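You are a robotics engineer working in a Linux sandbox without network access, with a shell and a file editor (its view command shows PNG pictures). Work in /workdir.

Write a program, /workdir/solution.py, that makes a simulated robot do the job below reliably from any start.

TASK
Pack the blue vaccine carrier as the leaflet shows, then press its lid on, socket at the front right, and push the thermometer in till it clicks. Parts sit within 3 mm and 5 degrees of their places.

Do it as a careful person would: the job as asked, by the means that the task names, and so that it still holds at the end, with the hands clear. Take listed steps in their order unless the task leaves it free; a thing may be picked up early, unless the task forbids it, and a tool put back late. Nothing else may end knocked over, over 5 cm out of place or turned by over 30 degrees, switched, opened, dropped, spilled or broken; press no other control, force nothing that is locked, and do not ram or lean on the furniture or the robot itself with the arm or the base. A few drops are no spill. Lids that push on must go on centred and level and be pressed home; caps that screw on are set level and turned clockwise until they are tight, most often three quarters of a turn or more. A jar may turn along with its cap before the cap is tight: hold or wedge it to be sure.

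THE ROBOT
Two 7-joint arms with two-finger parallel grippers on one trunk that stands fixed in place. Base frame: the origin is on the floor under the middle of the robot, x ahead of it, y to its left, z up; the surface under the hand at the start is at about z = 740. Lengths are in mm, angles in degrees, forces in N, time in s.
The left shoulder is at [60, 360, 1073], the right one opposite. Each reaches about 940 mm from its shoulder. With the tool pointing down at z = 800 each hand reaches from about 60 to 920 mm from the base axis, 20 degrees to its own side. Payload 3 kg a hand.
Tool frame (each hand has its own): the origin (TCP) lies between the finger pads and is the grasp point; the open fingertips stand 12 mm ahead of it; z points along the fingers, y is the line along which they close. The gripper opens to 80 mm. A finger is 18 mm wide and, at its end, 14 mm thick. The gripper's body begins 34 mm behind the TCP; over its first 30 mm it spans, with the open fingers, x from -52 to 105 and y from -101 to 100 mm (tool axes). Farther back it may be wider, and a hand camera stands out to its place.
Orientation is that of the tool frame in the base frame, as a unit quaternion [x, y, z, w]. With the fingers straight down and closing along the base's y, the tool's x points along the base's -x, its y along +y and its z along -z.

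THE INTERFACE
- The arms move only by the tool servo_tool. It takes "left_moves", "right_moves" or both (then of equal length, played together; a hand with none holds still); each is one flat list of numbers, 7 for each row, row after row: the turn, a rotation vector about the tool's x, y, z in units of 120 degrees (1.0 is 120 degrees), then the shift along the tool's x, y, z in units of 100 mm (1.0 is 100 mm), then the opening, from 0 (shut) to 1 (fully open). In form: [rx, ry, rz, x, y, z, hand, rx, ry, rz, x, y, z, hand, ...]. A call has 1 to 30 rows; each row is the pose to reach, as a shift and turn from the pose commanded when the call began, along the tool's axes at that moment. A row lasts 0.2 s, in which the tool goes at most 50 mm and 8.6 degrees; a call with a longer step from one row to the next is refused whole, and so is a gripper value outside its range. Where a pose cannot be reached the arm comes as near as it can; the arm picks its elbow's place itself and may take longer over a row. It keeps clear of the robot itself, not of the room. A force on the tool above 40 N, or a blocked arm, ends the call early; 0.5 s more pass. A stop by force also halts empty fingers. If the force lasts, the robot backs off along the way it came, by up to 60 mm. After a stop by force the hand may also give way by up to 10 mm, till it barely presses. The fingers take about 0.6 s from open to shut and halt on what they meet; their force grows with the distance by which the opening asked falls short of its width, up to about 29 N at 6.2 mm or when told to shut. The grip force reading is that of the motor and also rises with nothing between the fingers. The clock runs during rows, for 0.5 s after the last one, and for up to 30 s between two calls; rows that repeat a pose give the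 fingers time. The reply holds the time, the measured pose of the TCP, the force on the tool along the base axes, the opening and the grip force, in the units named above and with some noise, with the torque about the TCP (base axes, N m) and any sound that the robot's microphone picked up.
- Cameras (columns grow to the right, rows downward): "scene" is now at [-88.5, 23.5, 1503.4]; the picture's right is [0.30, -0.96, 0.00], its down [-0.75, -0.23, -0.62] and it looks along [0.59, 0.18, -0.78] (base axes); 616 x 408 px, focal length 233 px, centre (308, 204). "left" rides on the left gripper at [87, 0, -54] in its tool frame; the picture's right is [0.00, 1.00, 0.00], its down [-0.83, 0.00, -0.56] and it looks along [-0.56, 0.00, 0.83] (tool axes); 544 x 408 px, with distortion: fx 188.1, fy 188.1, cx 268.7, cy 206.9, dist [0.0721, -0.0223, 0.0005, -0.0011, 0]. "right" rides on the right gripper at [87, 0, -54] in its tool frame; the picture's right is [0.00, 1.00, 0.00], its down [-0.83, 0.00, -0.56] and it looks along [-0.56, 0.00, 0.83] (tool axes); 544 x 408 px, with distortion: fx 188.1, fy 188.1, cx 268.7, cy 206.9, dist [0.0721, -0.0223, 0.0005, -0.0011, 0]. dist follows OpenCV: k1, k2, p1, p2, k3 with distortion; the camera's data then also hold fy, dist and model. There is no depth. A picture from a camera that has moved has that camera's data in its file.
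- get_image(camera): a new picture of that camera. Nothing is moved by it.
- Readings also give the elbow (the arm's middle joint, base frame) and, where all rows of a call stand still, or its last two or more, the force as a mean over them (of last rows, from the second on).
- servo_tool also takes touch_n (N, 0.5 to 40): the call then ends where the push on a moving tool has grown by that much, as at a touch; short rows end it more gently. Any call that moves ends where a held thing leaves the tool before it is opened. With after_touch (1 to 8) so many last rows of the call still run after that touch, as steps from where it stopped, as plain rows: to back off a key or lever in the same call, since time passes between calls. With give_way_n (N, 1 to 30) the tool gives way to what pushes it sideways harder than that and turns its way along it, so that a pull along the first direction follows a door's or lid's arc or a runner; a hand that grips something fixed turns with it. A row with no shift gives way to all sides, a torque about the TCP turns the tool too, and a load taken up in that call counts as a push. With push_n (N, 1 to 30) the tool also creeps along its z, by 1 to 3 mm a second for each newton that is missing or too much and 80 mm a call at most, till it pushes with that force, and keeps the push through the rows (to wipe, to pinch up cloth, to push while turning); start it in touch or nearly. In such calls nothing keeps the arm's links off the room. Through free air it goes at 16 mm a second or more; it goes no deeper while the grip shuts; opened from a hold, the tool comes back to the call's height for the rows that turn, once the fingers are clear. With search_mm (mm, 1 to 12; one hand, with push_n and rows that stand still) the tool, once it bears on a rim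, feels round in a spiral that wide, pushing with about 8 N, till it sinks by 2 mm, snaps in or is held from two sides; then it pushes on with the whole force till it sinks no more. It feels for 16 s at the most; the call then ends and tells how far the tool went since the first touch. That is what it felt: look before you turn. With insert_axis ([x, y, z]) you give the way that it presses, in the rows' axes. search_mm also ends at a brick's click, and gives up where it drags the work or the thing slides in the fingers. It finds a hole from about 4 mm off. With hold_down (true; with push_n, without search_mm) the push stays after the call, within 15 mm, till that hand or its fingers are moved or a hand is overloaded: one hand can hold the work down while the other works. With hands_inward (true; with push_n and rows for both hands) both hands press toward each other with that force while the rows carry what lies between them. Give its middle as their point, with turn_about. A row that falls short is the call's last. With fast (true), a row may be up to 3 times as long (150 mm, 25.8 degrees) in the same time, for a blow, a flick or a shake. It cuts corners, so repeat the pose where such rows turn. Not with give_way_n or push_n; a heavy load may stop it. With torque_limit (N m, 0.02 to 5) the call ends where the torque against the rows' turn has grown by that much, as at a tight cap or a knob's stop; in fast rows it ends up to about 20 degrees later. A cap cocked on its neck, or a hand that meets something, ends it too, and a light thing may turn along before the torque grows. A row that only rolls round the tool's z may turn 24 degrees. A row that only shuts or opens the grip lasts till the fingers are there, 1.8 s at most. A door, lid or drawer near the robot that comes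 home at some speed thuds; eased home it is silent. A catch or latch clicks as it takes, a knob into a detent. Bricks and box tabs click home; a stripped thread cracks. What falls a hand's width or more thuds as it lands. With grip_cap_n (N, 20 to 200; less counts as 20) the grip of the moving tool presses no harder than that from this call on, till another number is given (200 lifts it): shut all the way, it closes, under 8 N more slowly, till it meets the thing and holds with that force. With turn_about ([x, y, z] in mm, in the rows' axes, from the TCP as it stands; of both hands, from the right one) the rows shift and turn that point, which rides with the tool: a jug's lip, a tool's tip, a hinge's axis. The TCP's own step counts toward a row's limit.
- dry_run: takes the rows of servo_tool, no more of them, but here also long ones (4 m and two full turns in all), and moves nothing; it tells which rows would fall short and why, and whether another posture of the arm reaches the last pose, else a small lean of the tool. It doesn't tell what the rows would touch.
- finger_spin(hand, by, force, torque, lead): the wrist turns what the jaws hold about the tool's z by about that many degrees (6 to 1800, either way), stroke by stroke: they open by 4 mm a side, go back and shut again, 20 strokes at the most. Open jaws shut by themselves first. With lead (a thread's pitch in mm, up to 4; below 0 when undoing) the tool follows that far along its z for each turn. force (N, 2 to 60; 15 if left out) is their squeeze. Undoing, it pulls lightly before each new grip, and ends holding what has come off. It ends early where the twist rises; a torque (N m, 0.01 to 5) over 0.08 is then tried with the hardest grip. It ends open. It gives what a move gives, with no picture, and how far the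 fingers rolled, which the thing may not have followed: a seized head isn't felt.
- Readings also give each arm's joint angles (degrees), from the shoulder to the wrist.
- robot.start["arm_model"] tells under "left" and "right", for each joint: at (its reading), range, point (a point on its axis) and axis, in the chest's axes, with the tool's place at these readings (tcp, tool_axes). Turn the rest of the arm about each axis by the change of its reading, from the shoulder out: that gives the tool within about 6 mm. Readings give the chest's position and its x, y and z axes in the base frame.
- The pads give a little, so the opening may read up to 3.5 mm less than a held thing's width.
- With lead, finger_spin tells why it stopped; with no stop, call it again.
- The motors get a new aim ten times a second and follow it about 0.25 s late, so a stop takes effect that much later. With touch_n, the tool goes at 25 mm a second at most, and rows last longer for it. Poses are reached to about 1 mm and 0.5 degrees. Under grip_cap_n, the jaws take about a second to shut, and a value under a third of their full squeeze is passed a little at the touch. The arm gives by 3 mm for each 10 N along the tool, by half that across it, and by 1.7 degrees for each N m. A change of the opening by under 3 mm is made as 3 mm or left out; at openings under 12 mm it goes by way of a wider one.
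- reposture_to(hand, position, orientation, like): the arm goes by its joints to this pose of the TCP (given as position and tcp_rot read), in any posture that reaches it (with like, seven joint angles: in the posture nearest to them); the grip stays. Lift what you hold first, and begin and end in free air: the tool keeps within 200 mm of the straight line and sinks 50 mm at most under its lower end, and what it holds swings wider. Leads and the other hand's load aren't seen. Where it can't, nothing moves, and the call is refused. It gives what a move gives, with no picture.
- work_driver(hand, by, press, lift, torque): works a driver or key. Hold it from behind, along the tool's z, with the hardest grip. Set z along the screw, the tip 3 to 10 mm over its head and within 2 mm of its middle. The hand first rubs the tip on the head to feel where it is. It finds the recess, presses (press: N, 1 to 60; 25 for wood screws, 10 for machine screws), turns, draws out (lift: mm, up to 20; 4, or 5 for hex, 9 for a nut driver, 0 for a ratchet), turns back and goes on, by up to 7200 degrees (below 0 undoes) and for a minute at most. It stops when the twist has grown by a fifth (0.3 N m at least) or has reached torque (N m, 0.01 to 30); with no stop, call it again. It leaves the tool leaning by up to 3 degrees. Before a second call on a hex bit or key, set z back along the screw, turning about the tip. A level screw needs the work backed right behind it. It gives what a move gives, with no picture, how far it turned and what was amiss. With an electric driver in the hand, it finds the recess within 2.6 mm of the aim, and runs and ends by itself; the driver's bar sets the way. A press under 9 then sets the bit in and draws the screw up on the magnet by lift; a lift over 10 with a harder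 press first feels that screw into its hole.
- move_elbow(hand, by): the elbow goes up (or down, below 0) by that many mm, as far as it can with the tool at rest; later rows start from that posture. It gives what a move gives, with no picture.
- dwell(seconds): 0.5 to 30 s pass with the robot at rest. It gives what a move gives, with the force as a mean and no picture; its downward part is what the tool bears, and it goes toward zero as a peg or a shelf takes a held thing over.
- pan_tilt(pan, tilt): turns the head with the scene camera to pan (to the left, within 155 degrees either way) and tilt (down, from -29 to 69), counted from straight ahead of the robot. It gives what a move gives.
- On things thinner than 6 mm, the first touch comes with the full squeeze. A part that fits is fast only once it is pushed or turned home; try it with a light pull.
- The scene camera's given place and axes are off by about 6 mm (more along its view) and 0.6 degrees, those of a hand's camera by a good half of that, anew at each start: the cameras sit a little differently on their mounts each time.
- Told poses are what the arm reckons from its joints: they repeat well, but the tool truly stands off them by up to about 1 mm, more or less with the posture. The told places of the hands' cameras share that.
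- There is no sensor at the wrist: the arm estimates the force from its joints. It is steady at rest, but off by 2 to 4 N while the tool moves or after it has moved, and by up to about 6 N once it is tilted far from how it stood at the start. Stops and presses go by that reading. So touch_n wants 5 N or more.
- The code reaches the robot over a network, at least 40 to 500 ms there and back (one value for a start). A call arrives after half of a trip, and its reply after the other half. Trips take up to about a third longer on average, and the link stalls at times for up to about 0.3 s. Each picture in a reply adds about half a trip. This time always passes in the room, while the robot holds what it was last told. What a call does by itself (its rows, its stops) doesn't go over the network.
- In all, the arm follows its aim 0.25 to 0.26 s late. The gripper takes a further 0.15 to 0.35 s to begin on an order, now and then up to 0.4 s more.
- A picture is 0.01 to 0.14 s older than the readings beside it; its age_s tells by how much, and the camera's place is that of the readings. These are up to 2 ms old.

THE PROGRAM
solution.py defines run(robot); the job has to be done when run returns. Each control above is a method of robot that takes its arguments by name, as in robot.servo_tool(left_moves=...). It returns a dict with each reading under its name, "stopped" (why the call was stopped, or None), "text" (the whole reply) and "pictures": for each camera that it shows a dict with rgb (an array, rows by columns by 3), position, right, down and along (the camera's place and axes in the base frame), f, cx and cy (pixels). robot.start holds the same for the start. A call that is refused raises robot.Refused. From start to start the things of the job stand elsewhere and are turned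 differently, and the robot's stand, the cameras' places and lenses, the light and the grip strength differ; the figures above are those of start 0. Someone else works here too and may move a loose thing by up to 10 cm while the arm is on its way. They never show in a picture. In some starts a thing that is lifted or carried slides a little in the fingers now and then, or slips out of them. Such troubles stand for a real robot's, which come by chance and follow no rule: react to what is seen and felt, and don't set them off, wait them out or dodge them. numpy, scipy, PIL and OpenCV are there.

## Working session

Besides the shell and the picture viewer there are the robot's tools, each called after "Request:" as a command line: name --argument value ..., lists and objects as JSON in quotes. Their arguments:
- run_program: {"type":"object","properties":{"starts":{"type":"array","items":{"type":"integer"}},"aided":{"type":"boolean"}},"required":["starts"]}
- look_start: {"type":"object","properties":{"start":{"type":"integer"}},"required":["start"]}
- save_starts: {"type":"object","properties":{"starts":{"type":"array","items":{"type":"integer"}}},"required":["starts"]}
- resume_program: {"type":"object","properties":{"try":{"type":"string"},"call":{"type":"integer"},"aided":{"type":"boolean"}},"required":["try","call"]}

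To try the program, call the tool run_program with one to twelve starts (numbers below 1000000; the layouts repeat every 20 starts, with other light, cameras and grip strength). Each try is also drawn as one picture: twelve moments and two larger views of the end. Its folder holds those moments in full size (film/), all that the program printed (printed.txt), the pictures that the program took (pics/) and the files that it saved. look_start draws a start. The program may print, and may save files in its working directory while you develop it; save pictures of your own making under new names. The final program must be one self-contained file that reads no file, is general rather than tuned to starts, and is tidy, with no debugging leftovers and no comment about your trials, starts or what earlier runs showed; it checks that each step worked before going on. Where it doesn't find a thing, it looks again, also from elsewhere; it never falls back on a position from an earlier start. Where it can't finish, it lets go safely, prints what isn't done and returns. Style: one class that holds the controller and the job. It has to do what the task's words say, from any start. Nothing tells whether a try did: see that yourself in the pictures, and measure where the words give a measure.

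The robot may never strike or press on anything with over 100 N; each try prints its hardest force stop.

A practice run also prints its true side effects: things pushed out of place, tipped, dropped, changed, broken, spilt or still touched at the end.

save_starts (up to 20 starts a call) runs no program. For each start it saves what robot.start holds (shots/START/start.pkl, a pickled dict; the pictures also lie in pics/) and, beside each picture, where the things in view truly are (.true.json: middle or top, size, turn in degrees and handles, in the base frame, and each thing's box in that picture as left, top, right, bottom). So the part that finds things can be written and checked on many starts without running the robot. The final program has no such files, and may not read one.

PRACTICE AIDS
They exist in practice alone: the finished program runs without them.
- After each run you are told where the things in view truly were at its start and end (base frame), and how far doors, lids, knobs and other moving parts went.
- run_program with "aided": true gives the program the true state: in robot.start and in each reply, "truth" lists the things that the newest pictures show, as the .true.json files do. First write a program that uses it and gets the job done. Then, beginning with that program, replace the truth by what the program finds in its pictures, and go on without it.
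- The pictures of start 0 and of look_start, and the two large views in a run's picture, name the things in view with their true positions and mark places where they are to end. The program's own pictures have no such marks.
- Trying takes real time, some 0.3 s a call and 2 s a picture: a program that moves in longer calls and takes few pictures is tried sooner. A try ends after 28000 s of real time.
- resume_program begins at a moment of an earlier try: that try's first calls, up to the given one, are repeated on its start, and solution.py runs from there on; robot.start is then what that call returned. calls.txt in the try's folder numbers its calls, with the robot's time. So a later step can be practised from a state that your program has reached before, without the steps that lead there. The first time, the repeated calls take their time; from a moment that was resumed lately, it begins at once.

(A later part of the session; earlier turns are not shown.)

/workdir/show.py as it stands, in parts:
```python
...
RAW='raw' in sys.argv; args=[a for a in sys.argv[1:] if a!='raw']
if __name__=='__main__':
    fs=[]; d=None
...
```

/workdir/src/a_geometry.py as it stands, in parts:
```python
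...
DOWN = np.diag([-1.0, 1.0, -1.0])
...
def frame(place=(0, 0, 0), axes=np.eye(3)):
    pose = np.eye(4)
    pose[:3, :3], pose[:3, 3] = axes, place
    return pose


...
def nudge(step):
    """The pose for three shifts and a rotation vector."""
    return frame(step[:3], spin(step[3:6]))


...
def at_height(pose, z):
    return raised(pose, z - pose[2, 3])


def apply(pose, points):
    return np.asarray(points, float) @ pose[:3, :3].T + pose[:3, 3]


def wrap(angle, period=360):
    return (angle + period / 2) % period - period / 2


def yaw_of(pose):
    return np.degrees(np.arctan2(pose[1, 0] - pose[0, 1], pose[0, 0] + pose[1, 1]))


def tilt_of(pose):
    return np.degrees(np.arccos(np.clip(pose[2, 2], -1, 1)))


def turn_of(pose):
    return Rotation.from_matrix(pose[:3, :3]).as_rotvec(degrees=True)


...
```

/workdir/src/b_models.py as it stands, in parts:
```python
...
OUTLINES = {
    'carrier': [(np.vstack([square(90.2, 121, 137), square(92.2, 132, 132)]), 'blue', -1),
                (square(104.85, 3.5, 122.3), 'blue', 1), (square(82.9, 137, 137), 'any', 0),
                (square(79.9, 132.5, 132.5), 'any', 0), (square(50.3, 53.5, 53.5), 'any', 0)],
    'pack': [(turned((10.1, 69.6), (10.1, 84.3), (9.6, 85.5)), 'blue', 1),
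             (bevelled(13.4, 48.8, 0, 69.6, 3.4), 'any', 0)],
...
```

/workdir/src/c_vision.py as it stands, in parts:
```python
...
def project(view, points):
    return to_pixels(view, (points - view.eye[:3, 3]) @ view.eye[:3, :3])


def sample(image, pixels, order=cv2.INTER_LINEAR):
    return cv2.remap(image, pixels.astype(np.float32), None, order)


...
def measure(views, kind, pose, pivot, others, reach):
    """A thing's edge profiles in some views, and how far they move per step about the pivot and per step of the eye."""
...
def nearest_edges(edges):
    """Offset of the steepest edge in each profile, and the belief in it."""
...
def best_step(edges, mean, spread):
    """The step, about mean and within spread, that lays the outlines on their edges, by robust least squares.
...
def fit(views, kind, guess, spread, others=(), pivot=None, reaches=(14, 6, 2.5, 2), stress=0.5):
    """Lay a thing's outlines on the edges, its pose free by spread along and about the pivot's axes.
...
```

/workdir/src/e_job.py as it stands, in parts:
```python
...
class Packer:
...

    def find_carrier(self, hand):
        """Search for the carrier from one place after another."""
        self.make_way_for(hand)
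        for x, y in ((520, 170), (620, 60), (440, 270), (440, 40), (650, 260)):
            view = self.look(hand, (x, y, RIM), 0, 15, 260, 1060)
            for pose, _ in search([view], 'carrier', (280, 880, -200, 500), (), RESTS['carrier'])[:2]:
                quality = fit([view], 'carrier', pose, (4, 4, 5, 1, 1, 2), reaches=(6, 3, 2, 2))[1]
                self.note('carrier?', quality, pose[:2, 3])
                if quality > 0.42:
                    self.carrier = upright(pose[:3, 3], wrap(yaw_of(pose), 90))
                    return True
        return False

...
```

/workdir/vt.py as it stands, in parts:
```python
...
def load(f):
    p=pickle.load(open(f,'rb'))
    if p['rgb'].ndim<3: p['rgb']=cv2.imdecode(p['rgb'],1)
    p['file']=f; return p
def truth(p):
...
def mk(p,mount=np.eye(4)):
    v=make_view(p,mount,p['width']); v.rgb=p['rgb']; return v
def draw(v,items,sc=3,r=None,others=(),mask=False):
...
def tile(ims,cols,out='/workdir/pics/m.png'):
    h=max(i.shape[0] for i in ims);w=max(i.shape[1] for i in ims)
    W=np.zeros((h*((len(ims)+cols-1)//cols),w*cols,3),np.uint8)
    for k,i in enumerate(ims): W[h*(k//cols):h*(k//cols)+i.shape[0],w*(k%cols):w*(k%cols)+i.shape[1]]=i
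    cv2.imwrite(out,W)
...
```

View /workdir/pics/m.png

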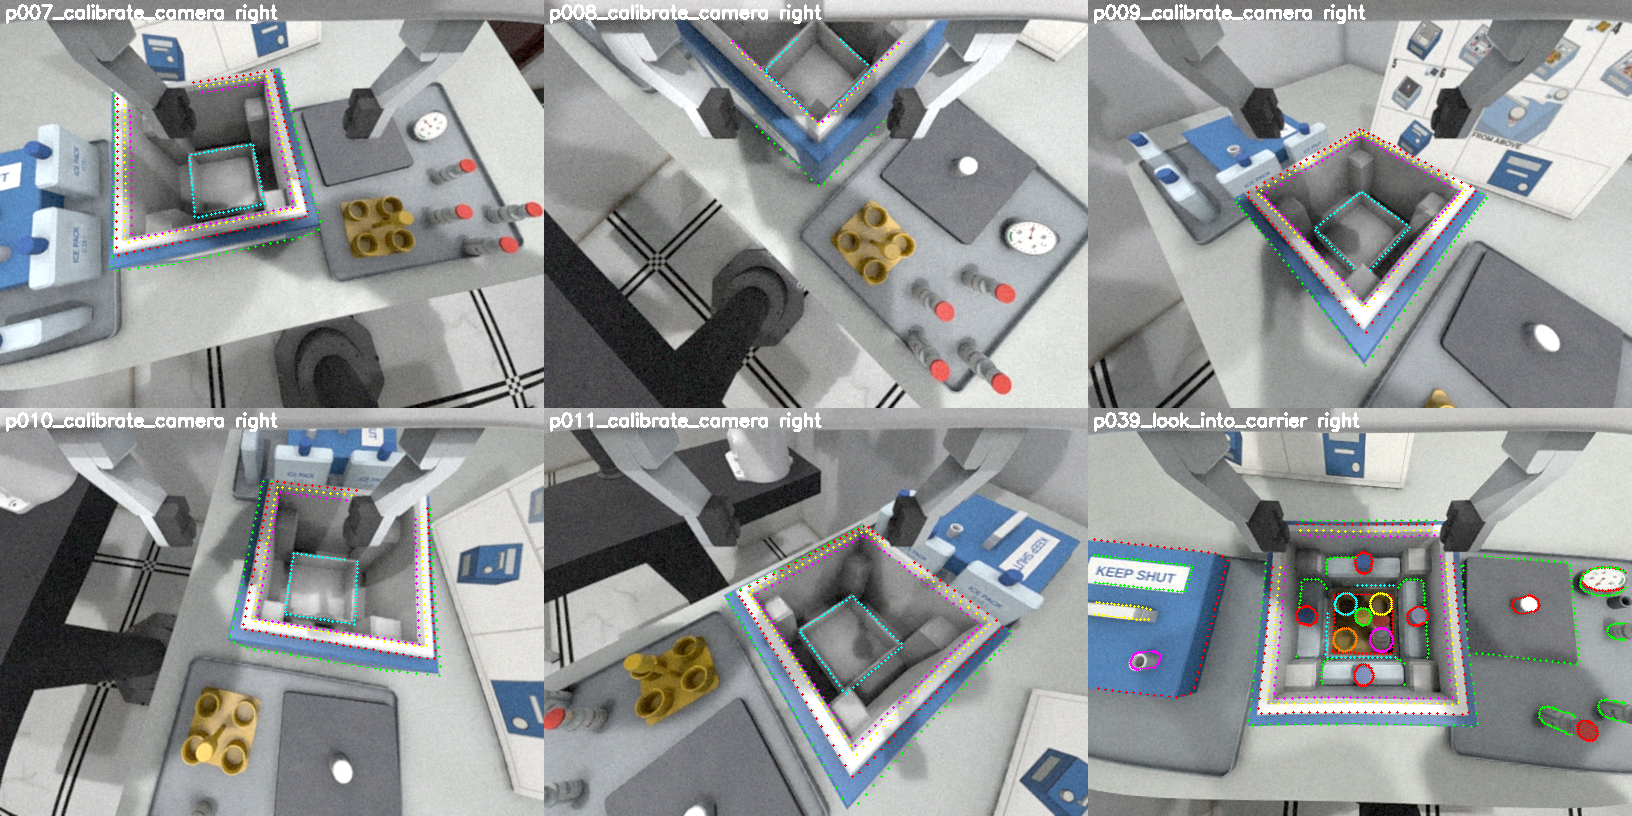

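```bash
cd /workdir && cat > t26.py <<'EOF'
from vt import *
ims=[]
for f in sorted(glob.glob('runs/009_start8/p*foam_align*'))[:12]+sorted(glob.glob('runs/009_start11/p*foam_align*'))[:12]:
    p=load(f); t=[t for t in p['truth'] if t['name']=='foam pad'][0]; ty=yaw_of(p['tcp']@frame(axes=DOWN))
    print(f[5:],round(p['width'],1),'tool yaw',round(ty,1),'foam-tool',round(wrap(t['yaw']-ty,90),1),'belief',round(wrap(yaw_of(p['tcp']@p['plan']['held'])-ty,90),1),t['size'],t['tilt'],apply(inv(p['tcp']),t['centre']).round(1))
for f in ['runs/009_start8/p060','runs/009_start8/p061','runs/009_start8/p069','runs/009_start11/p055','runs/009_start11/p063','runs/009_start11/p064']:
    p=load(glob.glob(f+'*')[0]); v=mk(p,p['mount']); t=[t for t in truth(p) if t[0]=='foam'][0]
    s=(p['width']+1.1)/24; T=p['tcp']@np.diag([1,s,1,1])@inv(p['tcp'])@t[1]
    ims.append(draw(v,[('foam',T)],sc=1.25))
tile(ims,3)
EOF
python3 t26.py
```

```text
009_start8/p060_foam_align.pkl 12.9 tool yaw 4.5 foam-tool 3.5 belief 0.1 [157.0, 157.0, 32.0] 0 [ 0.3  0.2 13.7]
009_start8/p061_foam_align.pkl 13.2 tool yaw 3.6 foam-tool 5.4 belief 0.9 [157.0, 157.0, 32.0] 0 [ 1.  -0.7 13.1]
009_start8/p062_foam_align.pkl 13.2 tool yaw 3.1 foam-tool 5.9 belief 1.3 [157.0, 157.0, 32.0] 2 [ 3.1 -0.4 10.3]
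009_start8/p063_foam_align.pkl 13.2 tool yaw -6.0 foam-tool 6.0 belief 1.3 [157.0, 157.0, 32.0] 1 [ 2.8  0.2 10.1]
009_start8/p068_foam_align.pkl 12.9 tool yaw 4.1 foam-tool 3.9 belief 0.3 [157.0, 157.0, 32.0] 0 [-1.1 -0.7 11.6]
009_start8/p069_foam_align.pkl 13.2 tool yaw 3.5 foam-tool 6.5 belief 1.0 [157.0, 157.0, 32.0] 0 [-0.7 -0.  12. ]
009_start8/p070_foam_align.pkl 13.2 tool yaw 3.0 foam-tool 6.0 belief 1.4 [157.0, 157.0, 32.0] 0 [-0.4  0.  11.4]
009_start8/p071_foam_align.pkl 13.2 tool yaw -2.6 foam-tool 6.6 belief 1.8 [157.0, 157.0, 32.0] 0 [ 1.1 -0.5 10. ]
009_start8/p076_foam_align.pkl 13.0 tool yaw 4.7 foam-tool 5.3 belief -0.0 [157.0, 157.0, 32.0] 0 [-0.2 -0.4 12.5]
009_start8/p077_foam_align.pkl 13.2 tool yaw 3.7 foam-tool 6.3 belief 0.9 [157.0, 157.0, 32.0] 0 [ 0.6 -0.6 12.2]
009_start8/p078_foam_align.pkl 13.2 tool yaw 3.2 foam-tool 5.8 belief 1.3 [157.0, 157.0, 32.0] 2 [ 1.5 -0.4 10.3]
009_start8/p079_foam_align.pkl 13.2 tool yaw 3.9 foam-tool 6.1 belief 1.6 [157.0, 157.0, 32.0] 0 [ 2.3 -0.3 10.8]
009_start11/p055_foam_align.pkl 12.7 tool yaw 0.6 foam-tool 4.4 belief -0.3 [157.0, 157.0, 32.0] 0 [ 0.4  0.6 14. ]
009_start11/p056_foam_align.pkl 13.0 tool yaw -0.4 foam-tool 6.4 belief 1.2 [157.0, 157.0, 32.0] 0 [ 0.4  0.5 13.3]
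009_start11/p057_foam_align.pkl 13.0 tool yaw -1.5 foam-tool 6.5 belief 2.0 [157.0, 157.0, 32.0] 3 [-2.1  0.4 10.7]
009_start11/p058_foam_align.pkl 13.0 tool yaw -1.9 foam-tool 5.9 belief 2.0 [157.0, 157.0, 32.0] 5 [-3.1  0.2 11.3]
009_start11/p063_foam_align.pkl 12.5 tool yaw 0.6 foam-tool -0.6 belief -0.3 [157.0, 157.0, 32.0] 0 [ -0.8 -16.7  11.4]
009_start11/p064_foam_align.pkl 13.0 tool yaw 1.8 foam-tool -5.8 belief -1.2 [157.0, 157.0, 32.0] 1 [  1.9 -15.6  10.5]
009_start11/p065_foam_align.pkl 13.2 tool yaw 2.7 foam-tool -6.7 belief -2.1 [157.0, 157.0, 32.0] 0 [  1.8 -15.2  10.4]
009_start11/p066_foam_align.pkl 13.2 tool yaw 7.5 foam-tool -6.5 belief -2.8 [157.0, 157.0, 32.0] 0 [  1.4 -14.9  10.8]
009_start11/p071_foam_align.pkl 12.5 tool yaw 0.7 foam-tool 2.3 belief 0.0 [157.0, 157.0, 32.0] 0 [ 1.2 17.1 11.3]
009_start11/p072_foam_align.pkl 13.0 tool yaw -0.7 foam-tool 5.7 belief 1.3 [157.0, 157.0, 32.0] 1 [ 3.3 15.8 10.9]
009_start11/p073_foam_align.pkl 13.0 tool yaw -1.5 foam-tool 6.5 belief 2.0 [157.0, 157.0, 32.0] 0 [ 3.3 16.6 10.8]
009_start11/p074_foam_align.pkl 12.7 tool yaw -1.3 foam-tool 11.3 belief 2.5 [157.0, 157.0, 32.0] 0 [ 4.6 16.3 17.4]
```

View /workdir/pics/m.png

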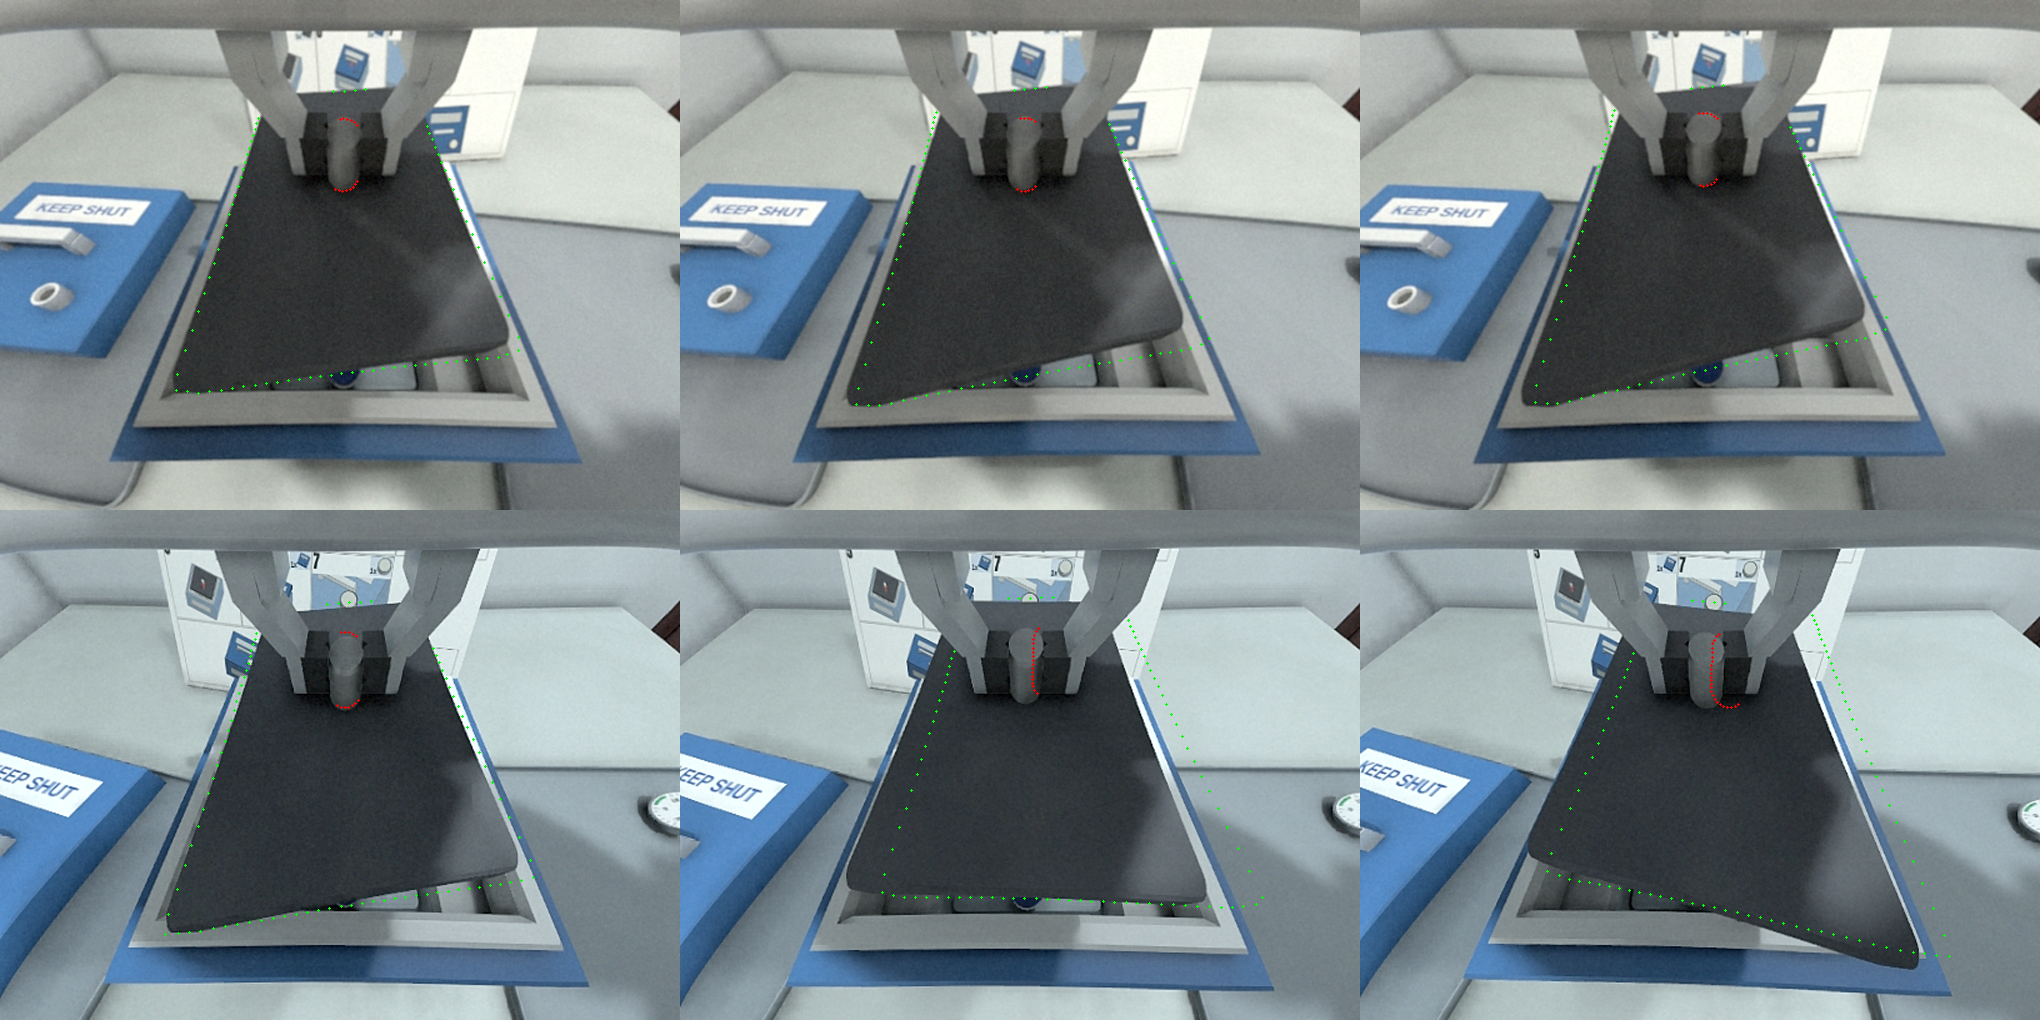

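```bash
cd /workdir && cat > t27.py <<'EOF'
from vt import *
# top view of the held pad in the tool frame
ims=[]
fs=sorted(glob.glob('runs/009_start8/p*foam_align*'))[:8]+sorted(glob.glob('runs/009_start11/p*foam_align*'))[:14:2]+sorted(glob.glob('runs/009_start10/p*foam_align*'))+sorted(glob.glob('runs/008_start3/p*foam_align*'))[:2]
for f in fs:
    p=load(f); v=mk(p,p['mount']); t=[t for t in p['truth'] if t['name']=='foam pad'][0]; ty=yaw_of(p['tcp']@frame(axes=DOWN)); th=wrap(t['yaw']-ty,90)
    xs,ys=np.meshgrid(np.arange(-110,110,.5),np.arange(-70,70,.5),indexing='ij'); z=apply(inv(p['tcp']),t['centre'])[2]+2.5
    im=sample(v.rgb[:,:,::-1].copy(),project(v,apply(p['tcp'],np.dstack([xs,ys,xs*0+z]))))
    im=(255*(im/255.)**0.6).astype(np.uint8)
    for k in (-50,0,50): cv2.line(im,(140+2*k,0),(140+2*k,440),(0,0,255),1)
    for k in (-78.5,0,78.5): cv2.line(im,(0,int(220+2*k)),(280,int(220+2*k)),(0,0,255),1)
    cv2.putText(im,f'{th:.1f} w{p["width"]:.1f}',(5,18),0,0.6,(0,255,255),2); ims.append(im)
tile(ims,6)
EOF
python3 t27.py; grep -h "held pack" runs/009_start*/log.txt | cut -c1-150
```

```text
[96] p20 held pack 0.64 err[ 0.9 -0.2 -0.9] yaw -0.1 tilt 1/0 [-0.2 -0.1  0.6] [0.1 0.4 0.4]
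[134] p25 held pack 0.51 err[ 1.4 -0.5 -1.4] yaw 0.5 tilt 1/0 [ 0.2  0.2 -0. ] [-0.1  0.7  0.3]
[168] p29 held pack 0.54 err[-0.6 -0.6 -0.7] yaw -0.8 tilt 1/0 [ 0.2 -0.7 -0. ] [ 0.3 -0.4  0.6]
[200] p33 held pack 0.48 err[-0.1 -0.9 -1. ] yaw -0.4 tilt 1/0 [-0.1  0.   0.5] [-0.   0.4  0.1]
[80] p16 held pack 0.4 err[ 1.5  0.1 -2.2] yaw -0.4 tilt 1/0 [0.6 0.1 0. ] [-0.1  0.4  0.4]
[114] p20 held pack 0.43 err[-0.1 -2.1 -3.1] yaw -0.2 tilt 1/0 [ 0.4 -0.7  0.4] [0.4 0.3 0.4]
[124] p21 held pack 0.42 err[-0.2 -1.5 -2.5] yaw -0.2 tilt 1/1 [0.1 0.1 0.1] [-0.1  0.1  0.4]
[159] p25 held pack 0.57 err[-0.  -2.1 -2.3] yaw -0.2 tilt 1/0 [ 0.1 -0.3  0. ] [ 0.1  0.  -0.1]
[194] p29 held pack 0.39 err[ 0.7 -0.7 -2.5] yaw 0.2 tilt 0/0 [-0.3 -0.3 -0.2] [ 0.1 -0.3  0. ]
[66] p16 held pack 0.5 err[-0.4 -1.7 -1.6] yaw -0.4 tilt 1/0 [-0.3 -0.5  0.6] [0.3 0.3 0.1]
[93] p20 held pack 0.45 err[-0.5 -0.7 -1.9] yaw -0.3 tilt 1/0 [-0.  -1.1  0.2] [0.6 0.1 0.2]
[123] p24 held pack 0.46 err[ 1.7 -0.3 -2.1] yaw -0.2 tilt 1/1 [0.  0.2 0.3] [-0.1  0.5  0. ]
[158] p28 held pack 0.54 err[-0.5  0.  -2.1] yaw -0.1 tilt 1/0 [0.5 0.2 1.1] [-0.4  0.6  1.4]
[69] p17 held pack 0.54 err[ 0.4 -0.6  0.2] yaw 0.1 tilt 1/0 [-0.2 -0.5  0. ] [0.3 0.4 0.1]
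[97] p22 held pack 0.54 err[ 0.3 -1.1  0.3] yaw -0.5 tilt 0/0 [-0.4 -0.1  0.6] [0.1 0.3 0.3]
[126] p26 held pack 0.5 err[0.8 0.1 0.2] yaw 0.1 tilt 1/0 [ 0.8  0.1 -0.7] [-0.1  0.7 -0.2]
[159] p30 held pack 0.48 err[-0.2  0.1  0.8] yaw -0.5 tilt 1/0 [-0.5 -0.5  1.8] [ 0.2  0.1 -3.6]
```

View /workdir/pics/m.png

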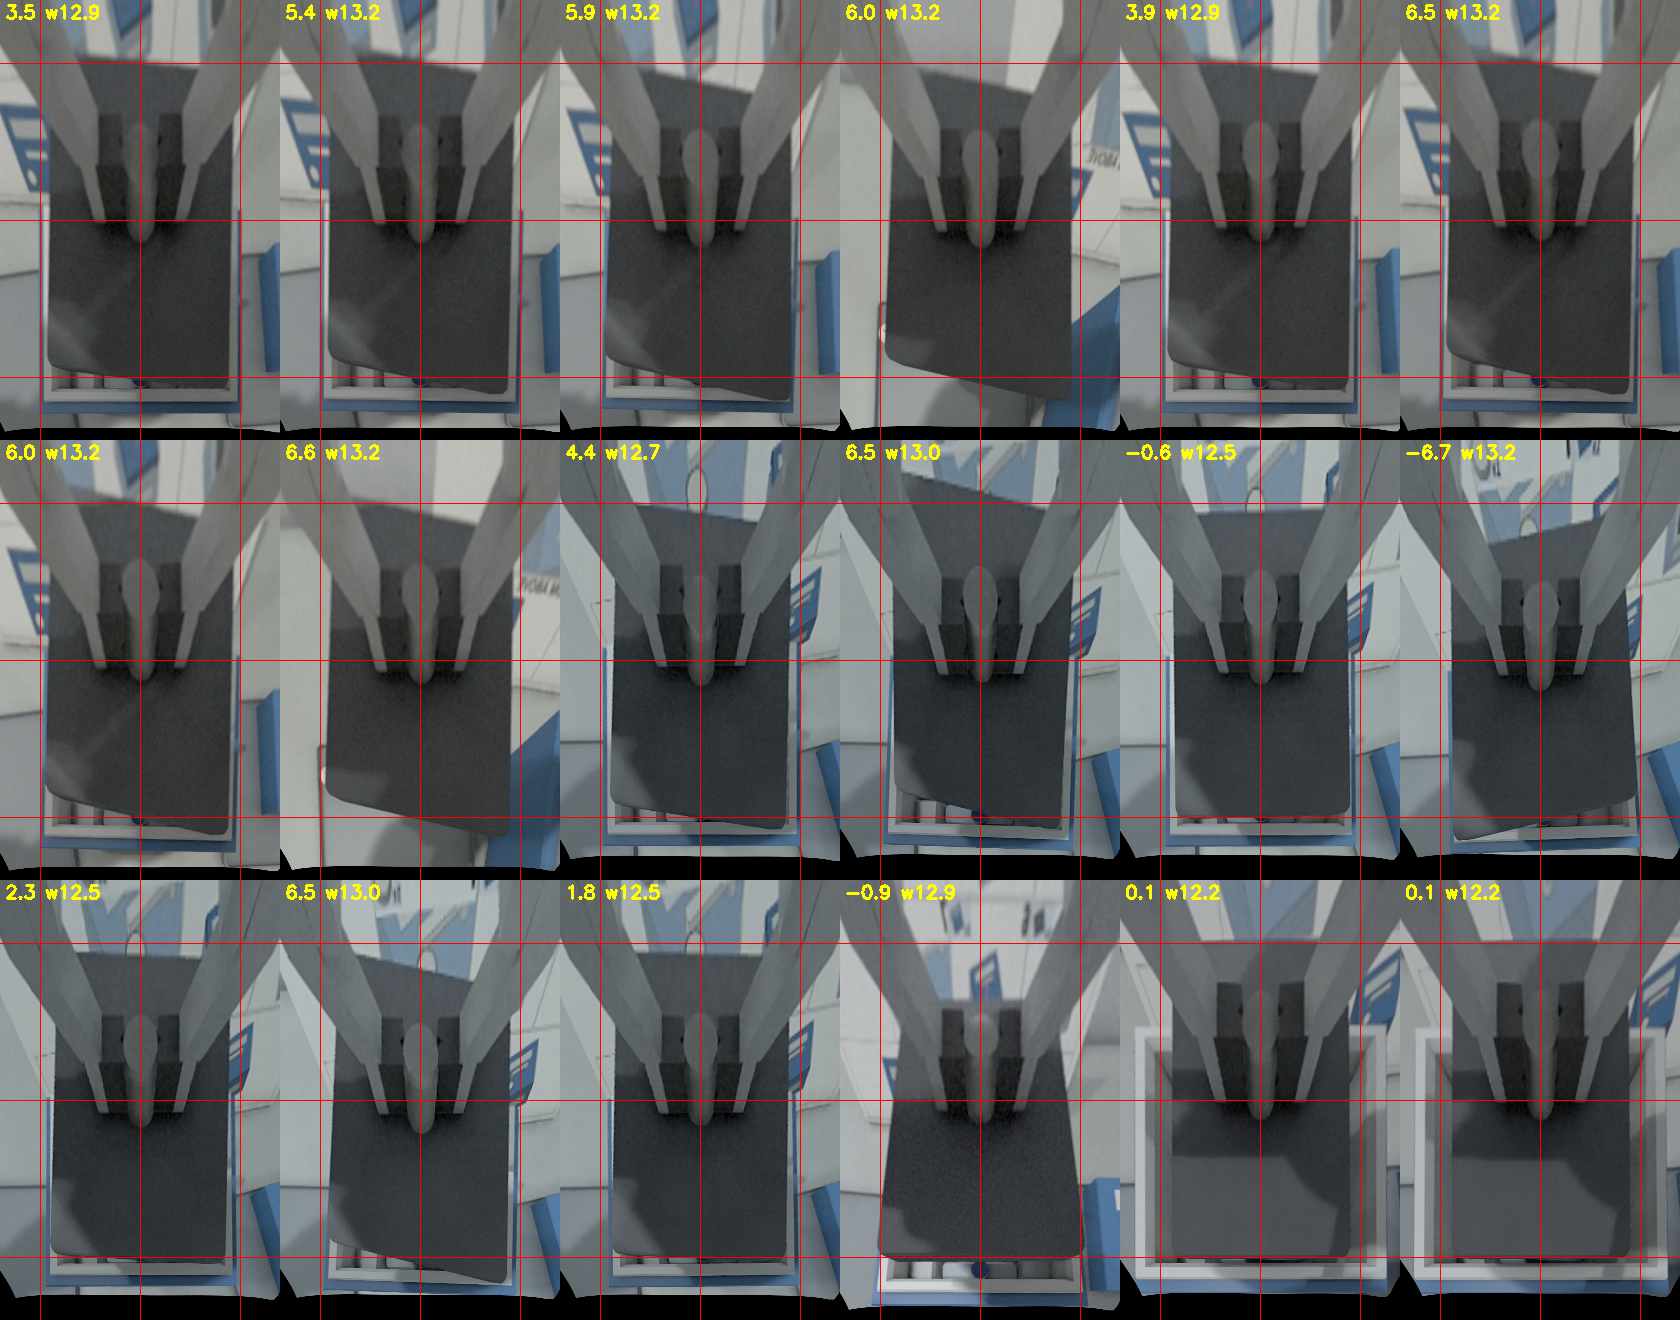

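```bash
cd /workdir
cat > t28.py <<'EOF'
from vt import *
ims=[]; R=[]
for d in ['runs/008_start3']+[f'runs/009_start{s}' for s in (6,8,10,11)]:
  for f in sorted(glob.glob(d+'/p*vial_at*'))[:4]:
    n=int(f.split('/p')[1][:3]); g=glob.glob(f'{d}/p{n+1:03d}_vial_align*')
    if not g: continue
    a,b=load(f),load(g[0]); row=[]
    for p in (a,b):
        t=min([t for t in p['truth'] if 'vaccine vial' in t['name']],key=lambda t:norm(t['centre']-p['tcp'][:3,3])); row+=[*apply(inv(p['tcp']),t['centre']),t['tilt']]
    row+=[*apply(b['plan']['held'],(0,0,27))]; R.append(row); print(f[5:24],a['hand'],np.array(row).round(1),round(tilt_of(b['tcp']@frame(axes=DOWN)),2))
    if len(ims)<24:
      for p in (a,b):
        im=p['rgb'][135:290,225:315,::-1].astype(np.float32); im=(255*(im/np.percentile(im,99.5)).clip(0,1)**0.7).astype(np.uint8); im=cv2.resize(im,None,fx=3,fy=3,interpolation=cv2.INTER_CUBIC)[::-1,::-1].copy()
        for y in range(15,465,30): im[y,::4]=(0,255,0)
        ims.append(im)
print(np.mean(R,0),np.std(R,0)); tile(ims,8)
EOF
python3 t28.py
```

```text
008_start3/p038_via left [ 0.2  0.1 31.7  0.  -1.7  0.1 33.5  0.   0.2  0.  31. ] 0.54
008_start3/p042_via left [-0.4 -0.4 31.1  0.  -0.5 -0.4 32.4  1.   0.6 -0.3 31. ] 1.07
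008_start3/p046_via left [-0.3  0.2 31.4  0.  -0.1 -0.3 31.6  1.   0.   0.2 29.4] 1.13
008_start3/p050_via right [ 1.   0.5 31.4  0.   0.2  0.2 32.5  1.  -0.3  0.  31.2] 0.87
009_start6/p037_via right [ 0.7 -1.  30.1  0.  -0.2 -1.1 29.7  1.   0.1  0.1 30.9] 0.89
009_start6/p054_via right [-0.8 -1.3 30.6  0.  -1.3 -0.4 30.1  1.  -1.1 -0.1 31.3] 0.73
009_start6/p072_via right [-0.4 -0.9 31.2  0.   0.2 -0.2 30.1  0.   0.4  0.1 31.1] 0.53
009_start6/p090_via right [ 0.3  0.2 30.8  0.   0.2 -0.3 31.1  1.   0.2  0.2 31.6] 0.55
009_start8/p039_via right [ 0.3 -0.2 30.4  0.   0.9 -0.2 30.   1.   0.1  0.2 29.6] 0.75
009_start8/p043_via right [ 1.8 -0.2 30.   0.   0.3  0.5 30.9  1.  -0.4  0.2 30.8] 0.54
009_start8/p051_via right [ 0.2 -0.1 30.5  0.   0.4 -0.6 30.7  1.   0.1  0.1 30. ] 0.69
009_start10/p042_vi right [-0.2 -0.3 30.4  0.  -0.7 -0.5 30.3  1.   0.9  0.2 29.6] 0.5
009_start10/p046_vi right [-0.2  0.  29.6  0.   0.7  0.1 30.   1.   0.8  0.2 30.6] 0.62
009_start10/p050_vi right [-1.7 -0.1 31.   0.  -0.9  0.1 31.3  1.  -0.8  0.2 30.4] 0.63
009_start10/p054_vi left [ 0.9 -0.2 30.4  0.   0.8  0.2 30.2  0.   0.5  0.2 30.1] 0.58
009_start11/p038_vi right [-0.7  0.  29.7  0.  -0.4  0.6 29.1  1.  -1.2  0.2 30.9] 0.91
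009_start11/p042_vi right [-0.5  0.4 29.7  0.  -0.3  0.6 29.3  1.  -0.8  0.3 30.7] 0.76
009_start11/p046_vi right [ 0.4  0.1 29.3  0.   0.7  0.7 30.2  1.   0.5  0.1 30.3] 0.48
009_start11/p050_vi right [-0.3 -0.  30.5  0.  -0.4  0.8 31.2  0.  -0.4  0.1 32.2] 0.55
[ 0.01 -0.17 30.51  0.   -0.12  0.   30.75  0.79 -0.03  0.12 30.66] [0.75 0.45 0.66 0.   0.7  0.48 1.11 0.41 0.59 0.13 0.7 ]
```

View /workdir/pics/m.png

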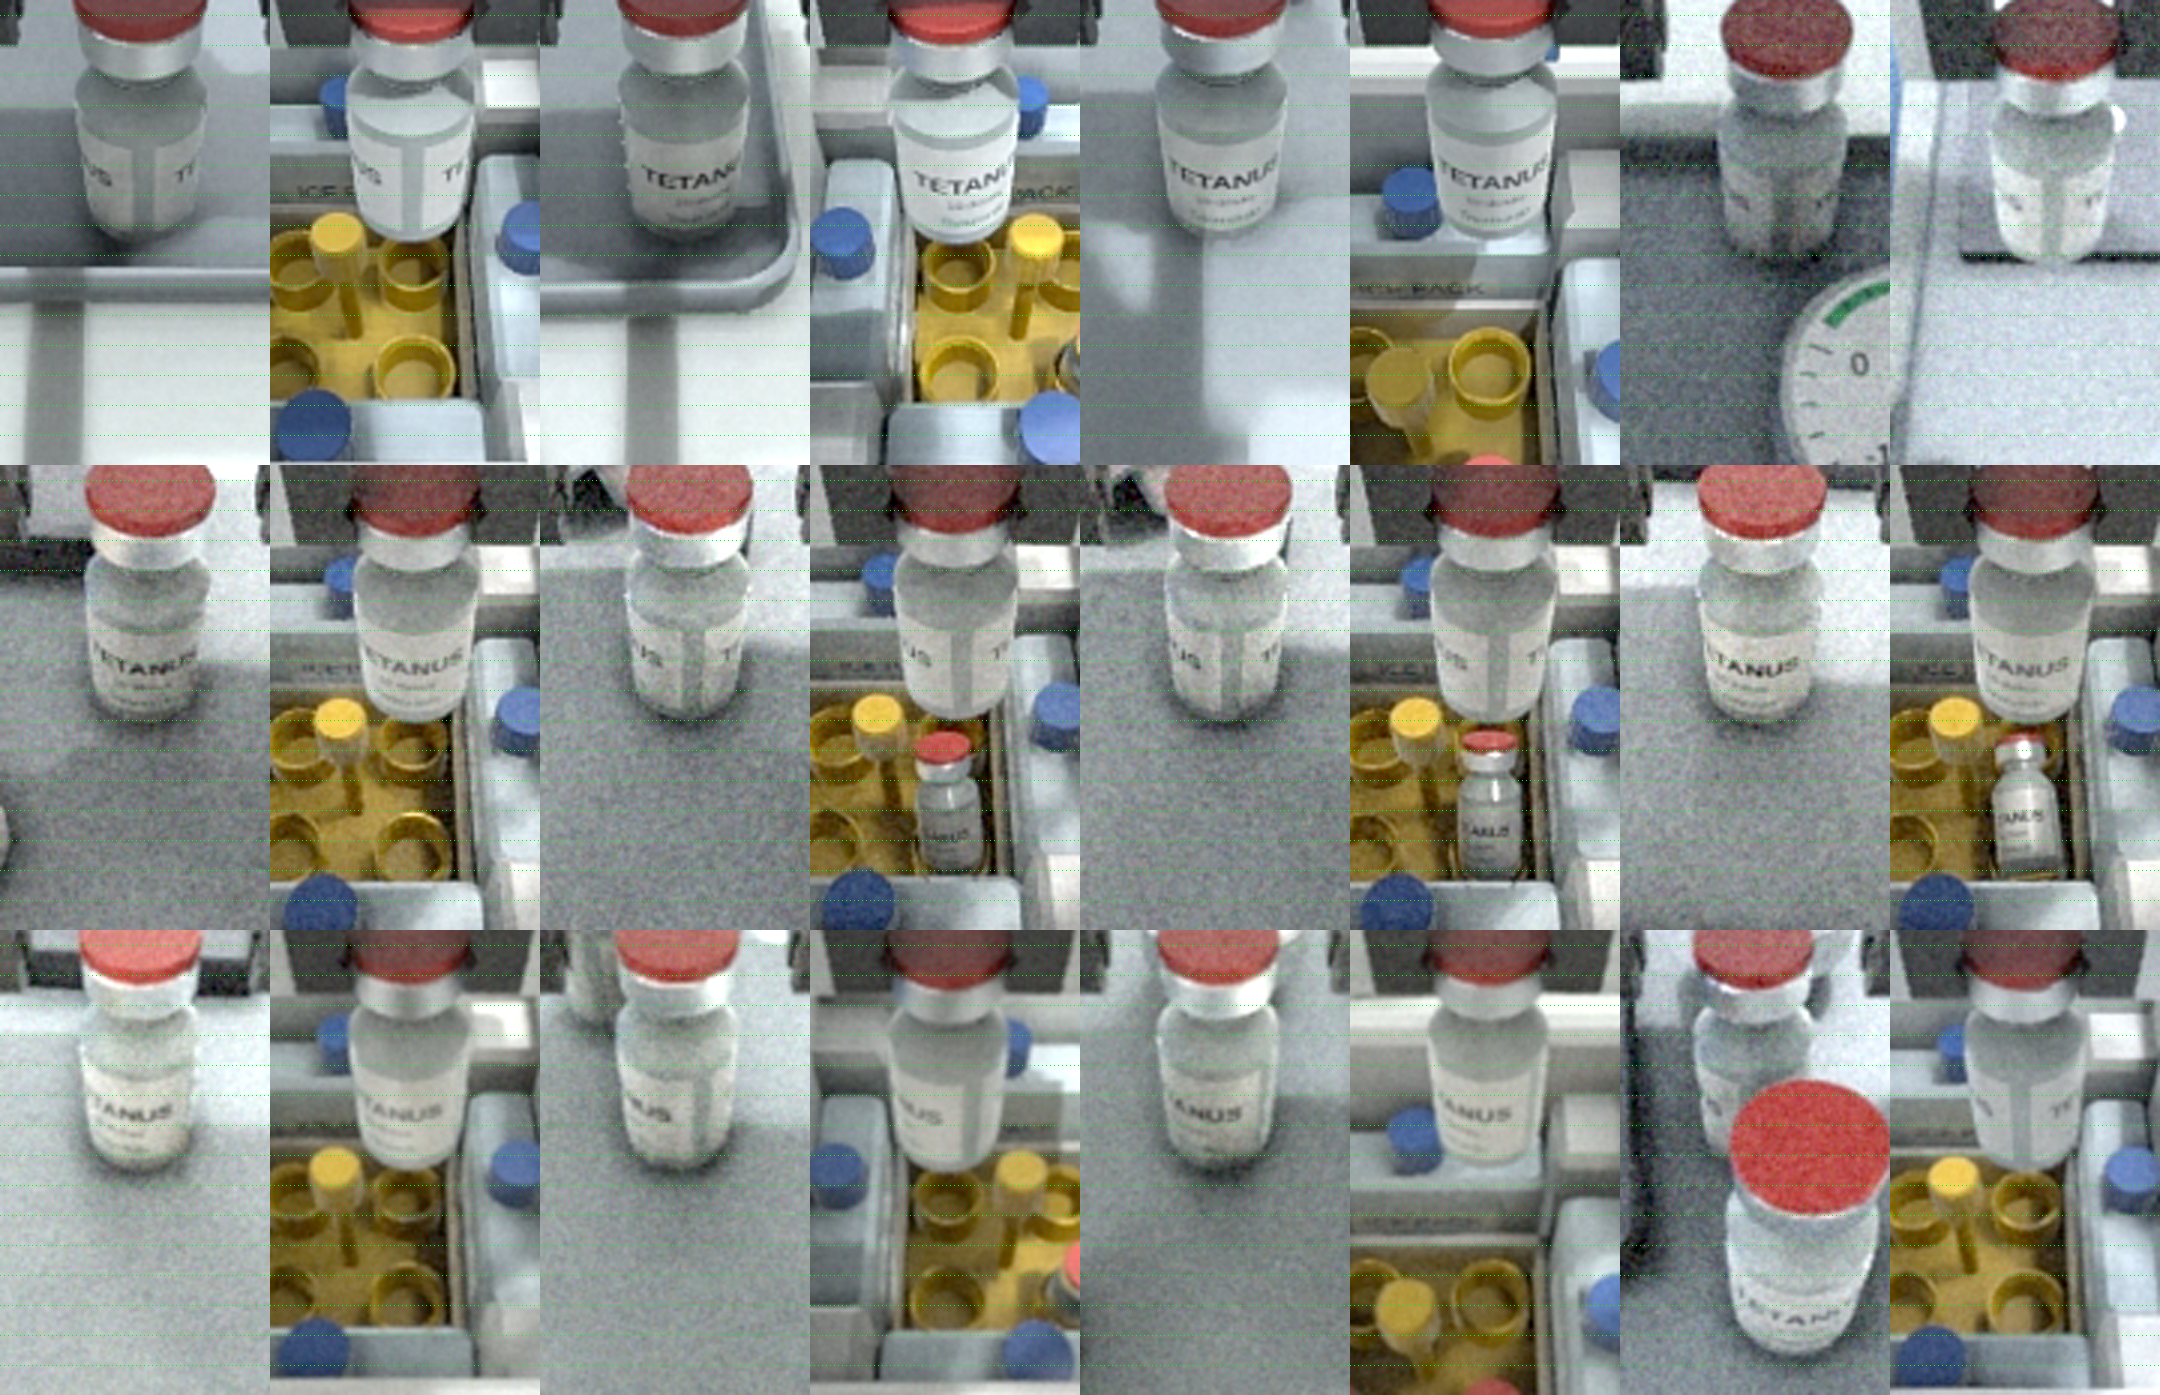

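```bash
cd /workdir && cat > t29.py <<'EOF'
from vt import *
import vt
def bundle(ps,M,kinds,swell=0.6,shift=True):
    # mount + world shift from truth poses of many things
    vs=[mk(p,M) for p in ps]; step=np.r_[np.zeros(6),M[:3,3],turn_of(M)]
    spread=np.array([1,1,1,0,0,0,5,5,5,.5,.5,.5])*np.r_[[shift]*6,[1]*6]
    for reach in (3,2.5,2,2):
        E=[]
        for p,v in zip(ps,vs):
            v.eye=v.told@nudge(step[6:]); ts=[(k,frame(step[:3])@T) for k,T,t in truth(p) if t['tilt']<1]
            for i,(k,T) in enumerate(ts):
                if k in kinds and norm(T[:2,3]-v.eye[:2,3])<250 and (k=='carrier' or T[2,3]<750) and abs(T[2,3]-p['tcp'][2,3])>0:
                    if k!='carrier': T[2,3]=744+step[2]
                    e=measure([v],k,T,frame(T[:3,3]),[o for o in ts if o[1] is not T],reach)
                    if e is not None: e.numbers=e.numbers+6*list(OUTLINES).index(k); E.append(e)
        e=SimpleNamespace(**{n:np.concatenate([getattr(x,n) for x in E]) for n in('belief','steep','rates','numbers')})
        step=step+best_step(e,-step,spread)
    return step
if __name__=='__main__':
  for d in ['runs/008_start3']+[f'runs/009_start{s}' for s in (6,8,10,11)]:
    al=[load(f) for f in sorted(glob.glob(d+'/p*.pkl'))[:62] if not 'align' in f and 'find_carrier' not in f]
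    for hand in('left','right'):
        ps=[p for p in al if p['hand']==hand]; M=ps[-1]['mount']
        if len(ps)<10: continue
        s=bundle(ps,M,('carrier','pack','lid','rack','vial'))
        print(d[5:],hand,len(ps),'online',M[:3,3],turn_of(M),'all',s[6:9],s[9:],'shift',s[:3],flush=True)
EOF
python3 t29.py
```

```text
008_start3 left 37 online [ 0.65 -1.45  7.71] [-0.02  0.37  0.15] all [ 0.36 -1.58  8.07] [0.07 0.39 0.06] shift [-0.83 -0.16  1.07]
008_start3 right 11 online [5.59 3.29 5.66] [-0.29  0.33  0.25] all [5.49 2.46 6.51] [-0.27  0.37  0.23] shift [-0.32 -0.09 -0.01]
009_start6 left 25 online [1.79 2.94 0.74] [0.29 0.06 0.08] all [ 2.36  3.19 -1.26] [ 0.16 -0.06  0.08] shift [ 0.34 -0.32  0.4 ]
009_start6 right 26 online [2.6  1.81 4.36] [-0.03 -0.2   0.13] all [2.46 2.   2.63] [-0.2  -0.21  0.16] shift [-0.29  0.06  0.66]
009_start8 left 17 online [ 2.08 -1.31 -0.85] [ 0.   -0.14 -0.03] all [ 1.94 -1.71 -0.89] [-0.08 -0.13  0.05] shift [ 0.45 -0.1   0.35]
009_start8 right 31 online [ 1.01 -1.58 -1.54] [0.08 0.27 0.17] all [ 0.43 -1.66 -1.72] [ 0.03  0.41 -0.26] shift [0.23 0.04 0.47]
009_start10 left 29 online [ 3.31  0.17 -0.01] [0.04 0.26 0.03] all [ 3.51  0.19 -2.34] [-0.12  0.24 -0.11] shift [-0.41 -0.19  1.11]
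009_start10 right 22 online [ 0.18 -1.75 -1.63] [-0.18  0.17  0.09] all [-0.47 -2.77 -2.51] [-0.43  0.28  0.3 ] shift [-1.06 -0.12 -0.69]
009_start11 left 19 online [-3.91  0.13 -1.  ] [-0.05  0.17  0.12] all [-3.22  0.3  -3.72] [-0.24  0.06  0.18] shift [ 0.64 -0.35 -0.13]
009_start11 right 28 online [1.28 1.31 3.03] [-0.21  0.47  0.11] all [1.13 1.51 1.82] [-0.42  0.4   0.15] shift [ 0.5  -0.6  -0.39]
```

```bash
cd /workdir && cat > t30.py <<'EOF'
from vt import *
import vt
REF={('008_start3','left'):8.07,('008_start3','right'):6.51,('009_start6','left'):-1.26,('009_start6','right'):2.63,('009_start8','left'):-.89,('009_start8','right'):-1.72,('009_start10','left'):-2.34,('009_start10','right'):-2.51,('009_start11','left'):-3.72,('009_start11','right'):1.82}
def cal(views,carrier,reaches,zfree=0):
    spread, step = np.array([30, 30, zfree, 0, 0, 10, 2.5, 2.5, 2.5, 0.35, 0.35, 0.35]), np.zeros(12); zs=[]
    for v in views: v.eye=v.told
    for reach in reaches:
        pose = carrier @ nudge(step)
        edges = measure(views, 'carrier', pose, pose, (), reach)
        if reach > 2: edges.belief[edges.numbers > 1] = 0
        step = step + best_step(edges, -step, spread); zs.append(step[8])
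        for view in views: view.eye = view.told @ nudge(step[6:])
    o,t=nearest_edges(edges)
    return step,np.array(zs),np.array([np.median(o[(edges.numbers==i)&(t>.5)]) for i in range(5)])
for (d,hand),ref in REF.items():
    ps=[p for p in map(load,sorted(glob.glob(f'runs/{d}/p*_cal*.pkl'))) if p['hand']==hand]; vs=[mk(p) for p in ps]
    C=ps[0]['carrier']; C2=fit(vs,'carrier',C,(5,5,0,0,0,2))[0]
    s,zs,o=cal(vs,C2,(10,7,5,3,2,2,2,2,2,2)); s2,zs2,_=cal(vs,at_height(C2,740),(10,7,5,3,2,2,2,2,2,2))
    print(d,hand,'ref',ref,'C z',round(C[2,3],2),zs[[3,6,9]],'at740',zs2[[3,6,9]],'swell',o)
EOF
python3 t30.py
```

```text
008_start3 left ref 8.07 C z 741.92 [7.1  7.62 7.62] at740 [8.6  8.95 8.95] swell [-0.36 -0.23 -0.4  -0.35 -0.3 ]
008_start3 right ref 6.51 C z 741.92 [5.67 5.34 5.34] at740 [6.79 6.53 6.53] swell [-0.12 -0.29 -0.35 -0.12 -0.27]
009_start6 left ref -1.26 C z 737.8 [0.92 0.74 0.74] at740 [-1.33 -1.34 -1.34] swell [-0.18 -0.06 -0.02 -0.04 -0.26]
009_start6 right ref 2.63 C z 737.8 [4.48 4.36 4.35] at740 [2.77 2.73 2.73] swell [ 0.03  0.19  0.22  0.13 -0.1 ]
009_start8 left ref -0.89 C z 739.79 [-0.67 -0.85 -0.85] at740 [-0.91 -1.07 -1.07] swell [ 0.05  0.06  0.02  0.01 -0.15]
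009_start8 right ref -1.72 C z 739.79 [-1.47 -1.54 -1.54] at740 [-1.69 -1.76 -1.76] swell [-0.08 -0.11 -0.12 -0.11 -0.15]
009_start10 left ref -2.34 C z 738.88 [ 0.03 -0.01 -0.01] at740 [-1.13 -1.12 -1.12] swell [-0.22 -0.13 -0.17 -0.17 -0.24]
009_start10 right ref -2.51 C z 738.88 [-1.65 -1.63 -1.63] at740 [-2.22 -2.16 -2.16] swell [-0.25 -0.2  -0.27 -0.23 -0.13]
009_start11 left ref -3.72 C z 736.58 [-0.74 -1.   -1.  ] at740 [-4.09 -4.26 -4.26] swell [-0.25 -0.15 -0.19 -0.21 -0.13]
009_start11 right ref 1.82 C z 736.58 [3.22 3.03 3.14] at740 [0.9  1.15 1.15] swell [ 0.4   0.6   0.48  0.34 -0.1 ]
```

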